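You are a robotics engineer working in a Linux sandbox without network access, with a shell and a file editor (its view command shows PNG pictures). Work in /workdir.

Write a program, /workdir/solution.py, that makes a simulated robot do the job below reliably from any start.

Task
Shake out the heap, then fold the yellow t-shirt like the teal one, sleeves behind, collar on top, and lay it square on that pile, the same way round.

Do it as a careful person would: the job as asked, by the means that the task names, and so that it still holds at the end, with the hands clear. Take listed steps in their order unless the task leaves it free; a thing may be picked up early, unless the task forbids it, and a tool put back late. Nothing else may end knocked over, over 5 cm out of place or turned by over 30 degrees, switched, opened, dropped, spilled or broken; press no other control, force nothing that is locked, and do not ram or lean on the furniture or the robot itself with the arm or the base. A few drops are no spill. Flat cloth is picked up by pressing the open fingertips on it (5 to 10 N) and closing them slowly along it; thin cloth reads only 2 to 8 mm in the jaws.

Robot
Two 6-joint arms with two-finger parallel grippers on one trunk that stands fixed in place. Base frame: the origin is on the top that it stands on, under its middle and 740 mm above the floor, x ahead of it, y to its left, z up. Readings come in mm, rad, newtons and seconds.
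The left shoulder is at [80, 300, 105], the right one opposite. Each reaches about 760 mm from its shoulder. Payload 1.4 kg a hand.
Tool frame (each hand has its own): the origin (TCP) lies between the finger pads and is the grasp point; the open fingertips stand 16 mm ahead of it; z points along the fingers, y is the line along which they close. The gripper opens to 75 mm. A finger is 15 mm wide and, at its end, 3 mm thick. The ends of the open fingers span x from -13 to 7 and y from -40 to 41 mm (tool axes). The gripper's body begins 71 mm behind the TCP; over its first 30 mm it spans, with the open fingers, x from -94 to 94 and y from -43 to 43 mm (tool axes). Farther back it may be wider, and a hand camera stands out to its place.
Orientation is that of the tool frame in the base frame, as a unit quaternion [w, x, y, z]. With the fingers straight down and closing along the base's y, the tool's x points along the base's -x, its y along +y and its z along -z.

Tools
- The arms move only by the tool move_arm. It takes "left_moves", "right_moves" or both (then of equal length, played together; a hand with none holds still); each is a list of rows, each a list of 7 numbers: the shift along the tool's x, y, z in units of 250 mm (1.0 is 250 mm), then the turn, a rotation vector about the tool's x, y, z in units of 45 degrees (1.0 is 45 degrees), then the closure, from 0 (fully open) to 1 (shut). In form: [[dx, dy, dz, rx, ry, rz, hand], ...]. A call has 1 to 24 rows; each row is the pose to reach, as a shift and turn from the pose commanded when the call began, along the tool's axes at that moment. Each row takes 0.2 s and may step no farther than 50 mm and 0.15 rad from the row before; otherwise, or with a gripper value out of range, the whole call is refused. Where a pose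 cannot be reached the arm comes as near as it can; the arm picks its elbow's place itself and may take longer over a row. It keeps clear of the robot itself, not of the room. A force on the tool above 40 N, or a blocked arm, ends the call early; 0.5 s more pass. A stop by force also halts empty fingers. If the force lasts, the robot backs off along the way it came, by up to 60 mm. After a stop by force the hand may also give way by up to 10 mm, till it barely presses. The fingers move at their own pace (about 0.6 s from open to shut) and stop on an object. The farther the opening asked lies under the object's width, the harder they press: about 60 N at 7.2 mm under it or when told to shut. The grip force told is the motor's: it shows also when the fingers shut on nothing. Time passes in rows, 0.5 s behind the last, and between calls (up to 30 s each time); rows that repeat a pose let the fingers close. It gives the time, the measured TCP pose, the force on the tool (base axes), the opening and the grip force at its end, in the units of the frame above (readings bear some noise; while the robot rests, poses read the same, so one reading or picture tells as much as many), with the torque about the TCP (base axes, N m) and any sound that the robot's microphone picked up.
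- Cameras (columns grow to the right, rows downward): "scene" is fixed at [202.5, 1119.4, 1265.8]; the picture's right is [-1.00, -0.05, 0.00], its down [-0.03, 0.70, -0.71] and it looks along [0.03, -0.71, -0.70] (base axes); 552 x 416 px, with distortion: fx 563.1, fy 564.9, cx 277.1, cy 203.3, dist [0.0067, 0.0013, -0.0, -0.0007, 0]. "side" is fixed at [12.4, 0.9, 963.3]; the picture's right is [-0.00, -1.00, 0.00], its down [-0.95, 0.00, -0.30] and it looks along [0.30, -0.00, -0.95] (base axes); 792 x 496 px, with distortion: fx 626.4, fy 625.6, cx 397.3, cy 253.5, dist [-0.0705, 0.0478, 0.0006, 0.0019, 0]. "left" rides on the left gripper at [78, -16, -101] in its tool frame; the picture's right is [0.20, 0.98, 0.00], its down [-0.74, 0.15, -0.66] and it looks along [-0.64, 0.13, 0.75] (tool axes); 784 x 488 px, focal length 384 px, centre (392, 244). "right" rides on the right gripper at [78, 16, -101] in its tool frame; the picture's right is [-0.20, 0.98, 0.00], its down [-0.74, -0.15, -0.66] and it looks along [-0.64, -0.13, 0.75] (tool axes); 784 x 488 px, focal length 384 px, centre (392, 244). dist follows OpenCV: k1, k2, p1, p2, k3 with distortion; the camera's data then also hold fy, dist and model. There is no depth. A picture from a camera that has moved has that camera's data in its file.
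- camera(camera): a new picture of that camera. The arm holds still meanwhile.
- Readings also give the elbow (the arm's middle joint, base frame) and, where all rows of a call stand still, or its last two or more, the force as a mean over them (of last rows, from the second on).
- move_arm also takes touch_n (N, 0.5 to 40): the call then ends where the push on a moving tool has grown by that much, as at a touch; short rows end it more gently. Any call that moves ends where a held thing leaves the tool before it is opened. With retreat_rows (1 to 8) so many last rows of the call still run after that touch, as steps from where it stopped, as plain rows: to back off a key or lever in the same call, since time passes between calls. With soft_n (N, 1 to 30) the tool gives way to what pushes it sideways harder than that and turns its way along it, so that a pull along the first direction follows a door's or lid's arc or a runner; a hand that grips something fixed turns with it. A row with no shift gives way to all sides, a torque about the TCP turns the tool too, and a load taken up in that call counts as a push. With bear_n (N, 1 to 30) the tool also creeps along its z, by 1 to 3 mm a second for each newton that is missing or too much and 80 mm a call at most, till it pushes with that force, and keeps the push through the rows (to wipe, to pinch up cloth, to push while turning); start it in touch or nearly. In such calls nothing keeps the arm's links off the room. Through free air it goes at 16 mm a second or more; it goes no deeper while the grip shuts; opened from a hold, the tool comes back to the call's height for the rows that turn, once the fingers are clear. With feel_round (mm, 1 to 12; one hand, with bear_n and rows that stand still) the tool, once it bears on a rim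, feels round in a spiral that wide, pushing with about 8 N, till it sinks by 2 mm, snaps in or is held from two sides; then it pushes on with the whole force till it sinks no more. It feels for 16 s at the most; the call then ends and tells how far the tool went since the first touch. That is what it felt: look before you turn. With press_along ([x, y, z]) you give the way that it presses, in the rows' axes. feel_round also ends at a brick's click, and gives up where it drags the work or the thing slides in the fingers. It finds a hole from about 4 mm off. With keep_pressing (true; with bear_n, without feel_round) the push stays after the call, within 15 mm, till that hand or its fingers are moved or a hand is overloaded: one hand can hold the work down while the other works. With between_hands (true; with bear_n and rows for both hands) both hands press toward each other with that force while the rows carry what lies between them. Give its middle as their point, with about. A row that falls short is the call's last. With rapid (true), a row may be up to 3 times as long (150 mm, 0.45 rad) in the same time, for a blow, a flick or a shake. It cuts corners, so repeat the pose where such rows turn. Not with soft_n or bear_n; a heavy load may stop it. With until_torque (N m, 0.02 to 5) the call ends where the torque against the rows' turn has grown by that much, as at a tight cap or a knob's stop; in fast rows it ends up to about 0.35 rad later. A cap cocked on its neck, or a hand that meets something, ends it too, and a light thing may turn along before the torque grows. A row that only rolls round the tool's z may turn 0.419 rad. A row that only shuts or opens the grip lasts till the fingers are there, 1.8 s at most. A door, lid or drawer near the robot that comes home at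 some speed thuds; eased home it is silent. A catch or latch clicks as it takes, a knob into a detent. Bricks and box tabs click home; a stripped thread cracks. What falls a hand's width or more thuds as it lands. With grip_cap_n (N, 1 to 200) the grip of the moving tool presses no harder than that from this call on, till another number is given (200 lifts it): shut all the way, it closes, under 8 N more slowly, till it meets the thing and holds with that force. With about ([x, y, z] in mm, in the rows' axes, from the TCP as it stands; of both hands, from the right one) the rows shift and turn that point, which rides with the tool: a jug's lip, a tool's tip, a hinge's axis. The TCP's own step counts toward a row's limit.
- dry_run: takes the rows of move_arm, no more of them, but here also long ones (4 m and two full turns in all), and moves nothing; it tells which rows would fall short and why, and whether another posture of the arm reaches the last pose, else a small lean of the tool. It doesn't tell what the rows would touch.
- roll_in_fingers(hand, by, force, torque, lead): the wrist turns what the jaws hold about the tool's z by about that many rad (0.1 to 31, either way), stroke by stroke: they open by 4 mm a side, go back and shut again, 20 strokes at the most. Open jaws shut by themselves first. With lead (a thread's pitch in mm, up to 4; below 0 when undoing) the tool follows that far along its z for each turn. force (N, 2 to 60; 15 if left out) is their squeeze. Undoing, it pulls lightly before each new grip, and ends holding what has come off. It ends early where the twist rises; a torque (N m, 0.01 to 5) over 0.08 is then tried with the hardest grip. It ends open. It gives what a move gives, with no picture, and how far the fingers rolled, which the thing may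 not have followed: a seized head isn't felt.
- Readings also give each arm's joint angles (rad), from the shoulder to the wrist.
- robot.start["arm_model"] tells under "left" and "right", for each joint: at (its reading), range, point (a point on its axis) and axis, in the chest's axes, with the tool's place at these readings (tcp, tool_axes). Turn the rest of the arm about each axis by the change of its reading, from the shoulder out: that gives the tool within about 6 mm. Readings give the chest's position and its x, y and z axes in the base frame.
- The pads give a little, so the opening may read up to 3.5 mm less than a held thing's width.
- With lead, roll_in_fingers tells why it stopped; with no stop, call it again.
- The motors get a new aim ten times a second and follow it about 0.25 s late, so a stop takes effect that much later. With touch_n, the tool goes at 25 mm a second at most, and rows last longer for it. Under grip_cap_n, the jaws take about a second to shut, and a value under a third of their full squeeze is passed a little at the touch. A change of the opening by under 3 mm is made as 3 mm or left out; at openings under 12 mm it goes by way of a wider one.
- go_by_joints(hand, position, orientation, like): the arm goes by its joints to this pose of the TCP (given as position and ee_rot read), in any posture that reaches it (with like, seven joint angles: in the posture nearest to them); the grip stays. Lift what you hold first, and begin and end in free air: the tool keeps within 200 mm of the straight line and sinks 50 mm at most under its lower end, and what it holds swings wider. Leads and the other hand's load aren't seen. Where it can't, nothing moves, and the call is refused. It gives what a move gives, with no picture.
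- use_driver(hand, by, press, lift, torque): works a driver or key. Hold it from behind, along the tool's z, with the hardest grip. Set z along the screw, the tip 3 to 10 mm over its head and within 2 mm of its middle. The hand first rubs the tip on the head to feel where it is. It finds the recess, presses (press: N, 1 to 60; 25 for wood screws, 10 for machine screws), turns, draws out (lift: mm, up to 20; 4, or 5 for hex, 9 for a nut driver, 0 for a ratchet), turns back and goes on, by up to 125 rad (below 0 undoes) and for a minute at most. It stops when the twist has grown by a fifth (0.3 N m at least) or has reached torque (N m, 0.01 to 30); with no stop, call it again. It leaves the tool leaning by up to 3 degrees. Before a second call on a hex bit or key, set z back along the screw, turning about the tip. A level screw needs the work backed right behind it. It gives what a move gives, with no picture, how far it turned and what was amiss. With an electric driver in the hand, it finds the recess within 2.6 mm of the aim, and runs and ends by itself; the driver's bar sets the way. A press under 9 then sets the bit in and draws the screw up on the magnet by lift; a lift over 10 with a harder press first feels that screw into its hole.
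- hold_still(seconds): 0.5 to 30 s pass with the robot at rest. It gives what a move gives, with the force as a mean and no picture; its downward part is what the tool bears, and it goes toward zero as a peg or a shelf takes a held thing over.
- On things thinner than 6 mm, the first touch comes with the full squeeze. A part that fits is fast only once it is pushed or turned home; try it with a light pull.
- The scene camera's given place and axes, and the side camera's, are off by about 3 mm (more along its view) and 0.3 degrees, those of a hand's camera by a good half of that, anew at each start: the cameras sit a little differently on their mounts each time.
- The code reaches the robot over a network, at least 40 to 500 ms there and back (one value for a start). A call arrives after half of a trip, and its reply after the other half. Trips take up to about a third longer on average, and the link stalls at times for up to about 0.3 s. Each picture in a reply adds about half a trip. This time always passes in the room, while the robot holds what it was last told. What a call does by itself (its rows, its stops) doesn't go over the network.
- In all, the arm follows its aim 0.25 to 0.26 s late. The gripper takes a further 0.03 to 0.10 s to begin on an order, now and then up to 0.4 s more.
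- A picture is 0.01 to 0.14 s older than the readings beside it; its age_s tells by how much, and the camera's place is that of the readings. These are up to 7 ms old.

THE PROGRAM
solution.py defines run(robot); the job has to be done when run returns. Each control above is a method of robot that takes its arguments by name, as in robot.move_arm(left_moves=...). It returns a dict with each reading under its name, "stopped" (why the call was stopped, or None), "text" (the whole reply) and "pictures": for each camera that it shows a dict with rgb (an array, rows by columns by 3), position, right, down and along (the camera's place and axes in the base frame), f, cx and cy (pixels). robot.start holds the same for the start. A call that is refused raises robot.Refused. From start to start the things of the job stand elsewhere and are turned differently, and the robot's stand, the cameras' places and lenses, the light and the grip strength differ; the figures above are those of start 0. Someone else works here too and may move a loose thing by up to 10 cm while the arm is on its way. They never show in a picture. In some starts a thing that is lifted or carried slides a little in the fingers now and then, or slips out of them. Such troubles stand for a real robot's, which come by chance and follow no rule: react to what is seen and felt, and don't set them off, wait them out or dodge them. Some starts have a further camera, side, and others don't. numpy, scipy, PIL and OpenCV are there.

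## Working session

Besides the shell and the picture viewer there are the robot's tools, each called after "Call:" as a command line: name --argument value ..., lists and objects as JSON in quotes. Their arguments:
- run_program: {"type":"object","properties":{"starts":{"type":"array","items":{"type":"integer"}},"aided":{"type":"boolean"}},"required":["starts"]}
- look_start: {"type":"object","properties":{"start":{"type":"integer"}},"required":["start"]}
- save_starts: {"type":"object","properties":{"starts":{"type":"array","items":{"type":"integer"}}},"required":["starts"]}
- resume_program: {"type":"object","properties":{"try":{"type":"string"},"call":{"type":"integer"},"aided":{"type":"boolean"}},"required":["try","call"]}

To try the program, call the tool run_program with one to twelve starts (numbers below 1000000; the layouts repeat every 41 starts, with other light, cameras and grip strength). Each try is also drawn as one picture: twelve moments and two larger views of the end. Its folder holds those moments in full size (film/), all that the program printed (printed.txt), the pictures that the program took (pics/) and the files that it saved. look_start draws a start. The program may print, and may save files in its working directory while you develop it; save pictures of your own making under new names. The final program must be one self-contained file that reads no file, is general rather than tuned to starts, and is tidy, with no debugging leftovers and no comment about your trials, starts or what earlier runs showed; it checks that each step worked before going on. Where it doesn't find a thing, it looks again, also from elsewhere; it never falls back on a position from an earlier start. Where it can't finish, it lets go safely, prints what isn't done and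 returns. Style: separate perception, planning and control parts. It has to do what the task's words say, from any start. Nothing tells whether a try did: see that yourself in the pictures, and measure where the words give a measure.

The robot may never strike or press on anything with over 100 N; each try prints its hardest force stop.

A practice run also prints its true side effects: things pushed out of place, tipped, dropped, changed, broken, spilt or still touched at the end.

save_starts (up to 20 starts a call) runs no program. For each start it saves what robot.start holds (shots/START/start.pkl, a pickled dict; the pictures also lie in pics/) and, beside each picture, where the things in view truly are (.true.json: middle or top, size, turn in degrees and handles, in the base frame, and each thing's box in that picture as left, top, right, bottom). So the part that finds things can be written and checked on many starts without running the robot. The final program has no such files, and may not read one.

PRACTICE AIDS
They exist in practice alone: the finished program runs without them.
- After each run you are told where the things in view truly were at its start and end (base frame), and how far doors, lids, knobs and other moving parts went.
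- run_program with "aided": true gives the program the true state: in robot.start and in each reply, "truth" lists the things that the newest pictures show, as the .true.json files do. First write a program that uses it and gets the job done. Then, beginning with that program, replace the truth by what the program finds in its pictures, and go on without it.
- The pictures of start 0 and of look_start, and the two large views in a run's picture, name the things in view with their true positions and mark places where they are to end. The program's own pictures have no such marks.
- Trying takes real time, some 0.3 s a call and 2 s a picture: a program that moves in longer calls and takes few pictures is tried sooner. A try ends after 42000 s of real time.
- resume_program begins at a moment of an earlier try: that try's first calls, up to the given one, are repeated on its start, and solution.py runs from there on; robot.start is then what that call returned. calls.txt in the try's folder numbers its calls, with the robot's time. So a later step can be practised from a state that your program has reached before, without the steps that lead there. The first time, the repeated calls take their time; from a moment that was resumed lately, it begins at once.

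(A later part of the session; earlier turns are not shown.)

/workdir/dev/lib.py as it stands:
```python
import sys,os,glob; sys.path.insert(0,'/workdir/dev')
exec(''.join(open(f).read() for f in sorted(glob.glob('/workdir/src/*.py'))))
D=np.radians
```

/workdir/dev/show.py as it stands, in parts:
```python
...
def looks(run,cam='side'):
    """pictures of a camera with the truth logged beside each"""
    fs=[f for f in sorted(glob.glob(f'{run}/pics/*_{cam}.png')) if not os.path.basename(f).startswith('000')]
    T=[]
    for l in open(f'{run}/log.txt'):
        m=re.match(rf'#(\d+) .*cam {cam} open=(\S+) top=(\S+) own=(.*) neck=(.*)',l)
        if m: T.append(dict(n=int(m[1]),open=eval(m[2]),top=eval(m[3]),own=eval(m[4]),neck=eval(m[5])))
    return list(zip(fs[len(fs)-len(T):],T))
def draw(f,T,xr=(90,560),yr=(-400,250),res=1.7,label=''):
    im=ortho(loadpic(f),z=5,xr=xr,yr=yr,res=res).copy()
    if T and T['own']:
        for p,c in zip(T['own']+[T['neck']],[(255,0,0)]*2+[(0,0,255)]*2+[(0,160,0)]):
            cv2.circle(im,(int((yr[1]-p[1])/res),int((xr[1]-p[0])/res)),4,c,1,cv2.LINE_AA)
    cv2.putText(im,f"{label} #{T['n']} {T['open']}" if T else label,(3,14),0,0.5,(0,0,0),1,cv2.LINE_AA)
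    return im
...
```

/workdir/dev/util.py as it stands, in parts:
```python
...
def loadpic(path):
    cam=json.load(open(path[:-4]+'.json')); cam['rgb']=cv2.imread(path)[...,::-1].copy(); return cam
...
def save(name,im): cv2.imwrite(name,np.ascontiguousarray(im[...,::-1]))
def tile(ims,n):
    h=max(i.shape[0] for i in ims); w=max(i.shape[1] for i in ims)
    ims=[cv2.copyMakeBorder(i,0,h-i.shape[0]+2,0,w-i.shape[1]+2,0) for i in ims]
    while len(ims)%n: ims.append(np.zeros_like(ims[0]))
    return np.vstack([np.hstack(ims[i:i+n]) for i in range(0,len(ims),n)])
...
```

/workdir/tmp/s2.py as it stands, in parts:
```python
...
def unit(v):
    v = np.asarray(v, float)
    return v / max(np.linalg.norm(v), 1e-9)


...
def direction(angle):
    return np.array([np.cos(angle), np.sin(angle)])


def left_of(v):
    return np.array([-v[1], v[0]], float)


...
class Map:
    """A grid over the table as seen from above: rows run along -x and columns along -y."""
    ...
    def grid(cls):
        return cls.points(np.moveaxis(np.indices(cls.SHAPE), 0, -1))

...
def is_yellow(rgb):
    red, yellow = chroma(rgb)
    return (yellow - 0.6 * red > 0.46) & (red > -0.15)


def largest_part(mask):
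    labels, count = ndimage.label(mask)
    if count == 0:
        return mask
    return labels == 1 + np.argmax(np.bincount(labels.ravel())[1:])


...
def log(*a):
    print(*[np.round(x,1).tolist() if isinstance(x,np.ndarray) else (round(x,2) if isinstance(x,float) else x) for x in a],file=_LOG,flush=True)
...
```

View /workdir/tmp/a.png

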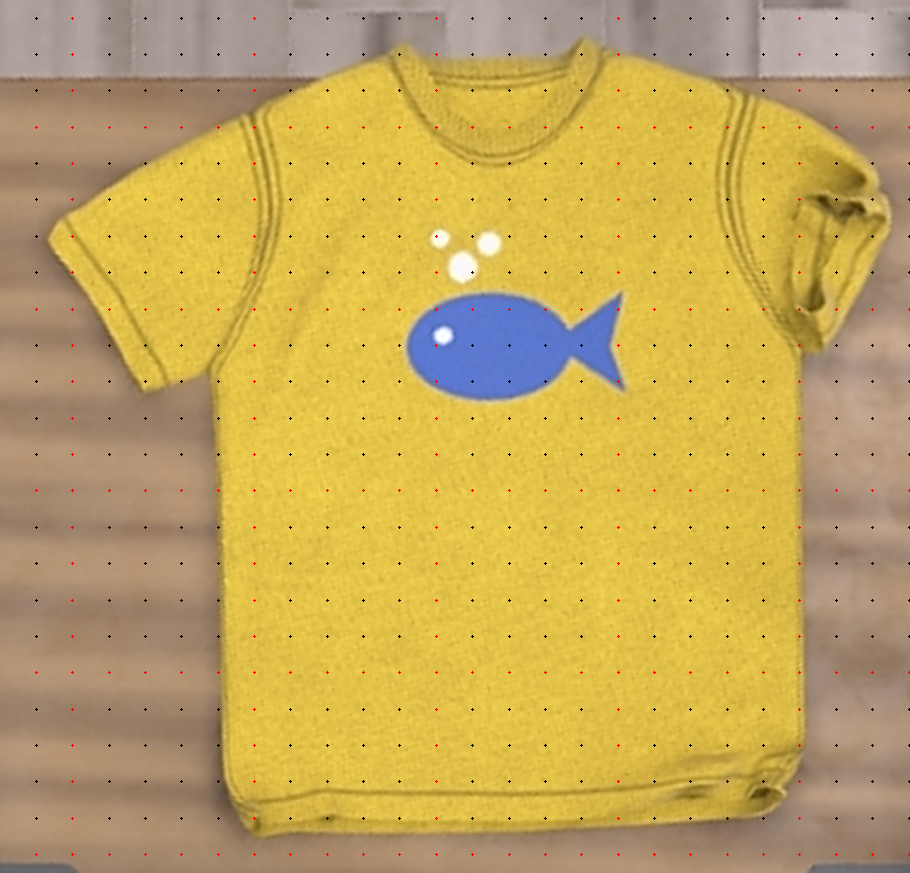

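```bash
cd /workdir && cat > src/15_shirt.py <<'E'
# ----------------------------------------------------------------------------------------------
# Perception: the shirt's outline
# ----------------------------------------------------------------------------------------------

def resample(polygon, spacing):
    """Evenly spaced points round a closed polygon."""
    closed = np.vstack([polygon, polygon[:1]])
    way = np.r_[0, np.cumsum(np.linalg.norm(np.diff(closed, axis=0), axis=1))]
    steps = np.arange(0, way[-1], spacing)
    return np.stack([np.interp(steps, way, closed[:, k]) for k in range(2)], -1)


class Outline:
    """The rim of a region, anticlockwise, with its outward normals."""

    SPACING = 4.0

    def __init__(self, polygon):
        polygon = np.asarray(polygon, float)
        if cv2.contourArea(polygon.astype(np.float32), True) < 0:
            polygon = polygon[::-1]
        self.points = resample(polygon, self.SPACING)
        along = np.roll(self.points, -2, 0) - np.roll(self.points, 2, 0)
        self.normals = along[:, ::-1] * [1, -1] / np.maximum(np.linalg.norm(along, axis=1, keepdims=True), 1e-6)

    @classmethod
    def of_mask(cls, mask):
        contours = cv2.findContours(mask.astype(np.uint8), cv2.RETR_EXTERNAL, cv2.CHAIN_APPROX_NONE)[0]
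        cells = max(contours, key=len)[:, 0, ::-1].astype(float)
        return cls(Map.points(ndimage.gaussian_filter1d(cells, 1.5, axis=0, mode="wrap")))


class Cut:
    """The flat shirt's pattern: u runs from the hem's middle to the collar, v to the left."""

    HALF_WIDTH, LENGTH = 160.0, 426.0
    HEM_CORNER, ARMPIT = (0.0, HALF_WIDTH), (257.0, HALF_WIDTH)
    CUFF_LOW, CUFF_TOP, SHOULDER = (247.0, 199.0), (331.0, 248.0), (401.0, 134.0)
    SIDE = np.array([HEM_CORNER, ARMPIT, CUFF_LOW, CUFF_TOP, (368, 198), SHOULDER, (429, 60), (436, 52), (LENGTH, 37)])
    OUTLINE = Outline(np.vstack([SIDE, SIDE[::-1] * [1, -1]]))
    U, V = OUTLINE.points.T
    HEM = U < 130
    TOP = U > 240
    BODY = (U < 235) | (np.abs(V) < 140)


@dataclass
class Placing:
    """Where the pattern lies: a point (u, v) of it is at origin + axes @ (u, v)."""

    origin: np.ndarray
    axes: np.ndarray
    score: float = 0.0

    def at(self, point, side=1):
        return self.origin + (np.asarray(point, float) * [1, side]) @ self.axes.T

    def own(self, points):
        return (np.asarray(points, float) - self.origin) @ np.linalg.inv(self.axes).T

    @property
    def up(self):
        return unit(self.axes[:, 0])

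    @property
    def across(self):
        return unit(self.axes[:, 1])


def plane_turn(angle):
    return np.array([direction(angle), left_of(direction(angle))]).T


class Matcher:
    """Fits parts of the pattern to the rim of the cloth."""

    NORMAL_WEIGHT = 14.0

    def __init__(self, outline):
        self.outline = outline
        self.tree = cKDTree(np.c_[outline.points, self.NORMAL_WEIGHT * outline.normals])

    def fit(self, part):
        return max((self.refine(guess, part) for guess in self._guesses(part)), key=lambda placing: placing.score)

    def _guesses(self, part, cell=12.0, count=8):
        """Pairs of rim points that face the same way vote for where the pattern lies."""
        points, normals = Cut.OUTLINE.points[part][::2], Cut.OUTLINE.normals[part][::2]
        middle, found = points.mean(0), []
        for angle in np.radians(np.arange(0, 360, 6)):
            turn = plane_turn(angle)
            ours, theirs = np.nonzero(normals @ turn.T @ self.outline.normals.T > 0.94)
            cells = np.round((self.outline.points[theirs] - (points[ours] - middle) @ turn.T) / cell).astype(int)
            low = cells.min(0)
            votes = np.zeros(np.ptp(cells, axis=0) + 1)
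            np.add.at(votes, tuple((cells - low).T), 1)
            votes = ndimage.gaussian_filter(votes, 0.7, mode="constant")
            best = np.unravel_index(np.argmax(votes), votes.shape)
            found.append(Placing((best + low) * cell - turn @ middle, turn, votes[best]))
        return sorted(found, key=lambda placing: -placing.score)[:count]

    def matches(self, placing, part):
        """For each point of the part: how far off the rim is, and the nearest point of it."""
        normals = Cut.OUTLINE.normals[part] @ placing.axes.T
        return self.tree.query(np.c_[placing.at(Cut.OUTLINE.points[part]), self.NORMAL_WEIGHT * normals])

    def refine(self, placing, part):
        """Slide, turn and slightly shear the pattern till the part lies on the rim."""
        points = Cut.OUTLINE.points[part]
        middle = points.mean(0)
        spread = (points - middle) / 100.0
        values = np.r_[placing.at(middle), 100.0 * placing.axes.ravel()]
        for reach in (20, 20, 14, 14, 10, 10, 7, 7):
            misses, nearest = self.matches(placing, part)
            normals, targets = self.outline.normals[nearest], self.outline.points[nearest]
            weights = 1 / (1 + (misses / reach) ** 4)
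            terms = np.c_[normals, normals[:, :1] * spread, normals[:, 1:] * spread] * weights[:, None]
            cos, sin = 100.0 * unit([values[2] + values[5], values[4] - values[3]])
            stiffness = np.array([0.3, 0.3, 3.0, 3.0, 3.0, 3.0])
            values = np.linalg.lstsq(
                np.vstack([terms, np.diag(stiffness)]),
                np.r_[np.sum(normals * targets, 1) * weights, stiffness * np.r_[values[:2], cos, -sin, sin, cos]],
                rcond=None)[0]
            axes = values[2:].reshape(2, 2) / 100.0
            placing = Placing(values[:2] - axes @ middle, axes)
        return replace(placing, score=float(np.mean(self.matches(placing, part)[0] < 9.0)))


E
cat > dev/data.py <<'E'
exec(open('/workdir/dev/lib.py').read())
from show import looks,loadpic,save,tile,ortho
def dataset(pat='*'):
    out=[]
    for run in sorted(glob.glob(f'/workdir/runs/{pat}')):
        if not os.path.exists(run+'/log.txt'): continue
        last=None
        for f,T in looks(run):
            if not T['own'] or T['own']==last or T['top']>150: continue
            last=T['own']; out.append((os.path.basename(run).replace('_start','/')+f"#{T['n']}",f,T))
    return out
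def mask_of(f):
    rgb,seen=Map.draw(loadpic(f),4.); m=is_yellow(rgb)&seen&(Map.grid()[...,0]<570)
    return rgb,ndimage.binary_fill_holes(largest_part(m))
def crop(im,y0=290,y1=-370,x0=580,x1=70):
    a=Map.cells([x0,y0]).astype(int); z=Map.cells([x1,y1]).astype(int); return im[a[0]:z[0],a[1]:z[1]]
def dots(im,P,c,r=1):
    for p in Map.cells(np.atleast_2d(P)): cv2.circle(im,(int(round(p[1])),int(round(p[0]))),r,c,-1)
E
python3 - <<'E'
exec(open('/workdir/dev/data.py').read())
import time; ims=[]; t=time.time()
for name,f,T in dataset('009*')+dataset('017*'):
    if T['open']<0.5 or T['neck'][1]>200: continue
    rgb,m=mask_of(f); M=Matcher(Outline.of_mask(m)); im=rgb.copy(); txt=name
    for part,c in ((Cut.HEM,(255,0,0)),(Cut.TOP,(0,0,255)),(Cut.BODY,(0,130,0))):
        p=M.fit(part); txt+=f' {p.score:.2f}'
        if p.score>0.55: dots(im,p.at(Cut.OUTLINE.points[part][::2]),c,2)
    im=cv2.resize(crop(im),None,fx=.66,fy=.66,interpolation=cv2.INTER_AREA); cv2.putText(im,txt,(2,12),0,0.45,(0,0,0),1,cv2.LINE_AA); ims.append(im)
print(len(ims),time.time()-t); save('tmp/a.png',tile(ims,6))
E
```

```text
25 6.359705209732056
```

View /workdir/tmp/a.png

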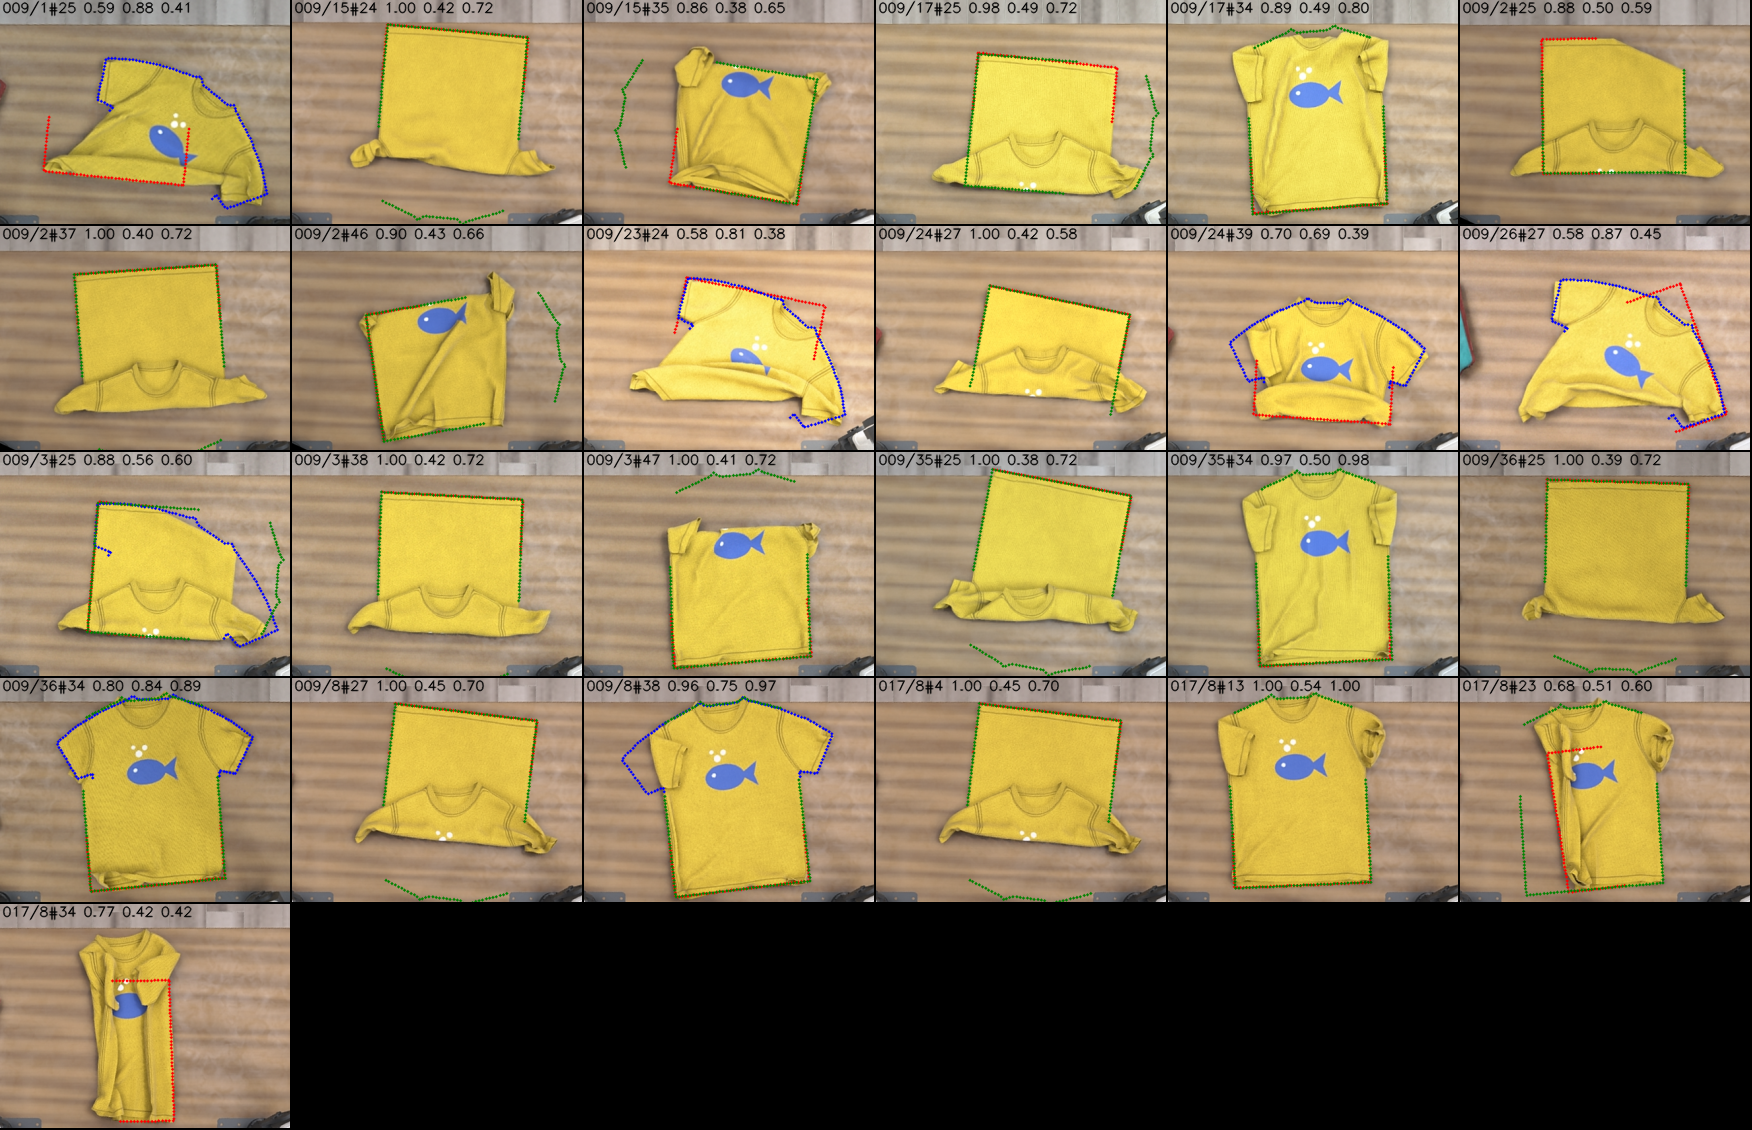

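```bash
cd /workdir && ls . src dev runs && cat src/00_head.py src/10_vision.py src/15_shirt.py
```

```text
.:
__pycache__
dev
pics
runs
shots
solution.py
src
start0
tmp

dev:
brief.sh
ctl0.py
data.py
e1.py
e2.py
e3.py
e4.py
e5.py
e6.py
e7.py
e8.py
e9.py
fake.py
hook.py
kin.py
lib.py
mk.sh
prim.py
show.py
steps.py
util.py

runs:
002_start1
005_start0
006_start0
006_start14
006_start17
006_start18
006_start19
006_start2
006_start20
006_start5
007_start1
007_start13
007_start15
007_start23
007_start24
007_start26
007_start36
007_start8
008_start1
008_start13
008_start15
008_start17
008_start2
008_start23
008_start24
008_start26
008_start3
008_start35
008_start36
008_start8
009_start1
009_start13
009_start15
009_start17
009_start2
009_start23
009_start24
009_start26
009_start3
009_start35
009_start36
009_start8
010_start0
010_start1
010_start2
010_start3
010_start4
010_start5
011_start0
012_start8
013_start26
014_start8
015_start0
016_start8
017_start8

src:
00_head.py
10_vision.py
15_shirt.py
20_control.py
"""Shake out a crumpled t-shirt, fold it like the ones on the pile and lay it on that pile.

Units are mm, rad and N in the robot's base frame, unless a name says otherwise.
"""
from dataclasses import dataclass, field, replace

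import cv2
import numpy as np
from scipy import ndimage, optimize
from scipy.spatial import cKDTree
from scipy.spatial.transform import Rotation

cv2.setNumThreads(1)

HANDS = ("left", "right")


class GiveUp(Exception):
    """The job can't be finished; the message tells why."""


def unit(v):
    v = np.asarray(v, float)
    return v / max(np.linalg.norm(v), 1e-9)


def heading(v):
    return float(np.arctan2(v[1], v[0]))


def direction(angle):
    return np.array([np.cos(angle), np.sin(angle)])


def left_of(v):
    return np.array([-v[1], v[0]], float)


def wrap(angle):
    return (angle + np.pi) % (2 * np.pi) - np.pi


def at_height(xy, z):
    return np.array([xy[0], xy[1], z], float)


# ----------------------------------------------------------------------------------------------
# Perception: cameras and colours
# ----------------------------------------------------------------------------------------------

def project(picture, points):
    """Pixels of points in the base frame; those behind the camera land far outside."""
    offset = np.asarray(points, float) - picture["position"]
    depth = offset @ picture["along"]
    x, y = (offset @ picture[axis] / np.maximum(depth, 1.0) for axis in ("right", "down"))
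    hidden = (depth <= 1.0) | (x * x + y * y > 2.0)
    if picture.get("dist") is not None:
        k1, k2, p1, p2, k3 = picture["dist"]
        r2 = x * x + y * y
        gain = 1 + r2 * (k1 + r2 * (k2 + r2 * k3))
        x, y = (x * gain + 2 * p1 * x * y + p2 * (r2 + 2 * x * x),
                y * gain + 2 * p2 * x * y + p1 * (r2 + 2 * y * y))
    pixels = np.stack([picture["f"] * x + picture["cx"], picture.get("fy", picture["f"]) * y + picture["cy"]], -1)
    pixels[hidden] = -1e4
    return pixels


class Map:
    """A grid over the table as seen from above: rows run along -x and columns along -y."""

    FAR, NEAR, LEFT, RIGHT, CELL = 620.0, 0.0, 760.0, -520.0, 1.5
    SHAPE = (int((FAR - NEAR) / CELL), int((LEFT - RIGHT) / CELL))

    @classmethod
    def points(cls, cells):
        """Base x, y of (row, column) pairs."""
        return np.array([cls.FAR, cls.LEFT]) - cls.CELL * np.asarray(cells, float)

    @classmethod
    def cells(cls, points):
        return (np.array([cls.FAR, cls.LEFT]) - np.asarray(points, float)[..., :2]) / cls.CELL

    @classmethod
    def grid(cls):
        return cls.points(np.moveaxis(np.indices(cls.SHAPE), 0, -1))

    @classmethod
    def draw(cls, picture, height):
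        """The picture laid on the level plane at this height, and which cells it covers."""
        pixels = project(picture, np.dstack([cls.grid(), np.full(cls.SHAPE, height)])).astype(np.float32)
        rgb = cv2.remap(picture["rgb"], pixels[..., 0], pixels[..., 1], cv2.INTER_CUBIC)
        rows, columns = picture["rgb"].shape[:2]
        return rgb, np.all((pixels >= 1) & (pixels <= [columns - 2, rows - 2]), axis=-1)


def chroma(rgb):
    """Log ratios red/green and green/blue, which hardly change with light and shade."""
    log = np.log(cv2.GaussianBlur(rgb.astype(np.float32), (0, 0), 0.8) + 4.0)
    return log[..., 0] - log[..., 1], log[..., 1] - log[..., 2]


def is_yellow(rgb):
    red, yellow = chroma(rgb)
    return (yellow - 0.6 * red > 0.46) & (red > -0.15)


def largest_part(mask):
    labels, count = ndimage.label(mask)
    if count == 0:
        return mask
    return labels == 1 + np.argmax(np.bincount(labels.ravel())[1:])

# ----------------------------------------------------------------------------------------------
# Perception: the shirt's outline
# ----------------------------------------------------------------------------------------------

def resample(polygon, spacing):
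    """Evenly spaced points round a closed polygon."""
    closed = np.vstack([polygon, polygon[:1]])
    way = np.r_[0, np.cumsum(np.linalg.norm(np.diff(closed, axis=0), axis=1))]
    steps = np.arange(0, way[-1], spacing)
    return np.stack([np.interp(steps, way, closed[:, k]) for k in range(2)], -1)


class Outline:
    """The rim of a region, anticlockwise, with its outward normals."""

    SPACING = 4.0

    def __init__(self, polygon):
        polygon = np.asarray(polygon, float)
        if cv2.contourArea(polygon.astype(np.float32), True) < 0:
            polygon = polygon[::-1]
        self.points = resample(polygon, self.SPACING)
        along = np.roll(self.points, -2, 0) - np.roll(self.points, 2, 0)
        self.normals = along[:, ::-1] * [1, -1] / np.maximum(np.linalg.norm(along, axis=1, keepdims=True), 1e-6)

    @classmethod
    def of_mask(cls, mask):
        contours = cv2.findContours(mask.astype(np.uint8), cv2.RETR_EXTERNAL, cv2.CHAIN_APPROX_NONE)[0]
        cells = max(contours, key=len)[:, 0, ::-1].astype(float)
        return cls(Map.points(ndimage.gaussian_filter1d(cells, 1.5, axis=0, mode="wrap")))


class Cut:
    """The flat shirt's pattern: u runs from the hem's middle to the collar, v to the left."""

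    HALF_WIDTH, LENGTH = 160.0, 426.0
    HEM_CORNER, ARMPIT = (0.0, HALF_WIDTH), (257.0, HALF_WIDTH)
    CUFF_LOW, CUFF_TOP, SHOULDER = (247.0, 199.0), (331.0, 248.0), (401.0, 134.0)
    SIDE = np.array([HEM_CORNER, ARMPIT, CUFF_LOW, CUFF_TOP, (368, 198), SHOULDER, (429, 60), (436, 52), (LENGTH, 37)])
    OUTLINE = Outline(np.vstack([SIDE, SIDE[::-1] * [1, -1]]))
    U, V = OUTLINE.points.T
    HEM = U < 130
    TOP = U > 240
    BODY = (U < 235) | (np.abs(V) < 140)


@dataclass
class Placing:
    """Where the pattern lies: a point (u, v) of it is at origin + axes @ (u, v)."""

    origin: np.ndarray
    axes: np.ndarray
    score: float = 0.0

    def at(self, point, side=1):
        return self.origin + (np.asarray(point, float) * [1, side]) @ self.axes.T

    def own(self, points):
        return (np.asarray(points, float) - self.origin) @ np.linalg.inv(self.axes).T

    @property
    def up(self):
        return unit(self.axes[:, 0])

    @property
    def across(self):
        return unit(self.axes[:, 1])


def plane_turn(angle):
    return np.array([direction(angle), left_of(direction(angle))]).T


class Matcher:
    """Fits parts of the pattern to the rim of the cloth."""

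    NORMAL_WEIGHT = 14.0

    def __init__(self, outline):
        self.outline = outline
        self.tree = cKDTree(np.c_[outline.points, self.NORMAL_WEIGHT * outline.normals])

    def fit(self, part):
        return max((self.refine(guess, part) for guess in self._guesses(part)), key=lambda placing: placing.score)

    def _guesses(self, part, cell=12.0, count=8):
        """Pairs of rim points that face the same way vote for where the pattern lies."""
        points, normals = Cut.OUTLINE.points[part][::2], Cut.OUTLINE.normals[part][::2]
        middle, found = points.mean(0), []
        for angle in np.radians(np.arange(0, 360, 6)):
            turn = plane_turn(angle)
            ours, theirs = np.nonzero(normals @ turn.T @ self.outline.normals.T > 0.94)
            cells = np.round((self.outline.points[theirs] - (points[ours] - middle) @ turn.T) / cell).astype(int)
            low = cells.min(0)
            votes = np.zeros(np.ptp(cells, axis=0) + 1)
            np.add.at(votes, tuple((cells - low).T), 1)
            votes = ndimage.gaussian_filter(votes, 0.7, mode="constant")
            best = np.unravel_index(np.argmax(votes), votes.shape)
            found.append(Placing((best + low) * cell - turn @ middle, turn, votes[best]))
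        return sorted(found, key=lambda placing: -placing.score)[:count]

    def matches(self, placing, part):
        """For each point of the part: how far off the rim is, and the nearest point of it."""
        normals = Cut.OUTLINE.normals[part] @ placing.axes.T
        return self.tree.query(np.c_[placing.at(Cut.OUTLINE.points[part]), self.NORMAL_WEIGHT * normals])

    def refine(self, placing, part):
        """Slide, turn and slightly shear the pattern till the part lies on the rim."""
        points = Cut.OUTLINE.points[part]
        middle = points.mean(0)
        spread = (points - middle) / 100.0
        values = np.r_[placing.at(middle), 100.0 * placing.axes.ravel()]
        for reach in (20, 20, 14, 14, 10, 10, 7, 7):
            misses, nearest = self.matches(placing, part)
            normals, targets = self.outline.normals[nearest], self.outline.points[nearest]
            weights = 1 / (1 + (misses / reach) ** 4)
            terms = np.c_[normals, normals[:, :1] * spread, normals[:, 1:] * spread] * weights[:, None]
            cos, sin = 100.0 * unit([values[2] + values[5], values[4] - values[3]])
            stiffness = np.array([0.3, 0.3, 3.0, 3.0, 3.0, 3.0])
            values = np.linalg.lstsq(
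                np.vstack([terms, np.diag(stiffness)]),
                np.r_[np.sum(normals * targets, 1) * weights, stiffness * np.r_[values[:2], cos, -sin, sin, cos]],
                rcond=None)[0]
            axes = values[2:].reshape(2, 2) / 100.0
            placing = Placing(values[:2] - axes @ middle, axes)
        return replace(placing, score=float(np.mean(self.matches(placing, part)[0] < 9.0)))
```

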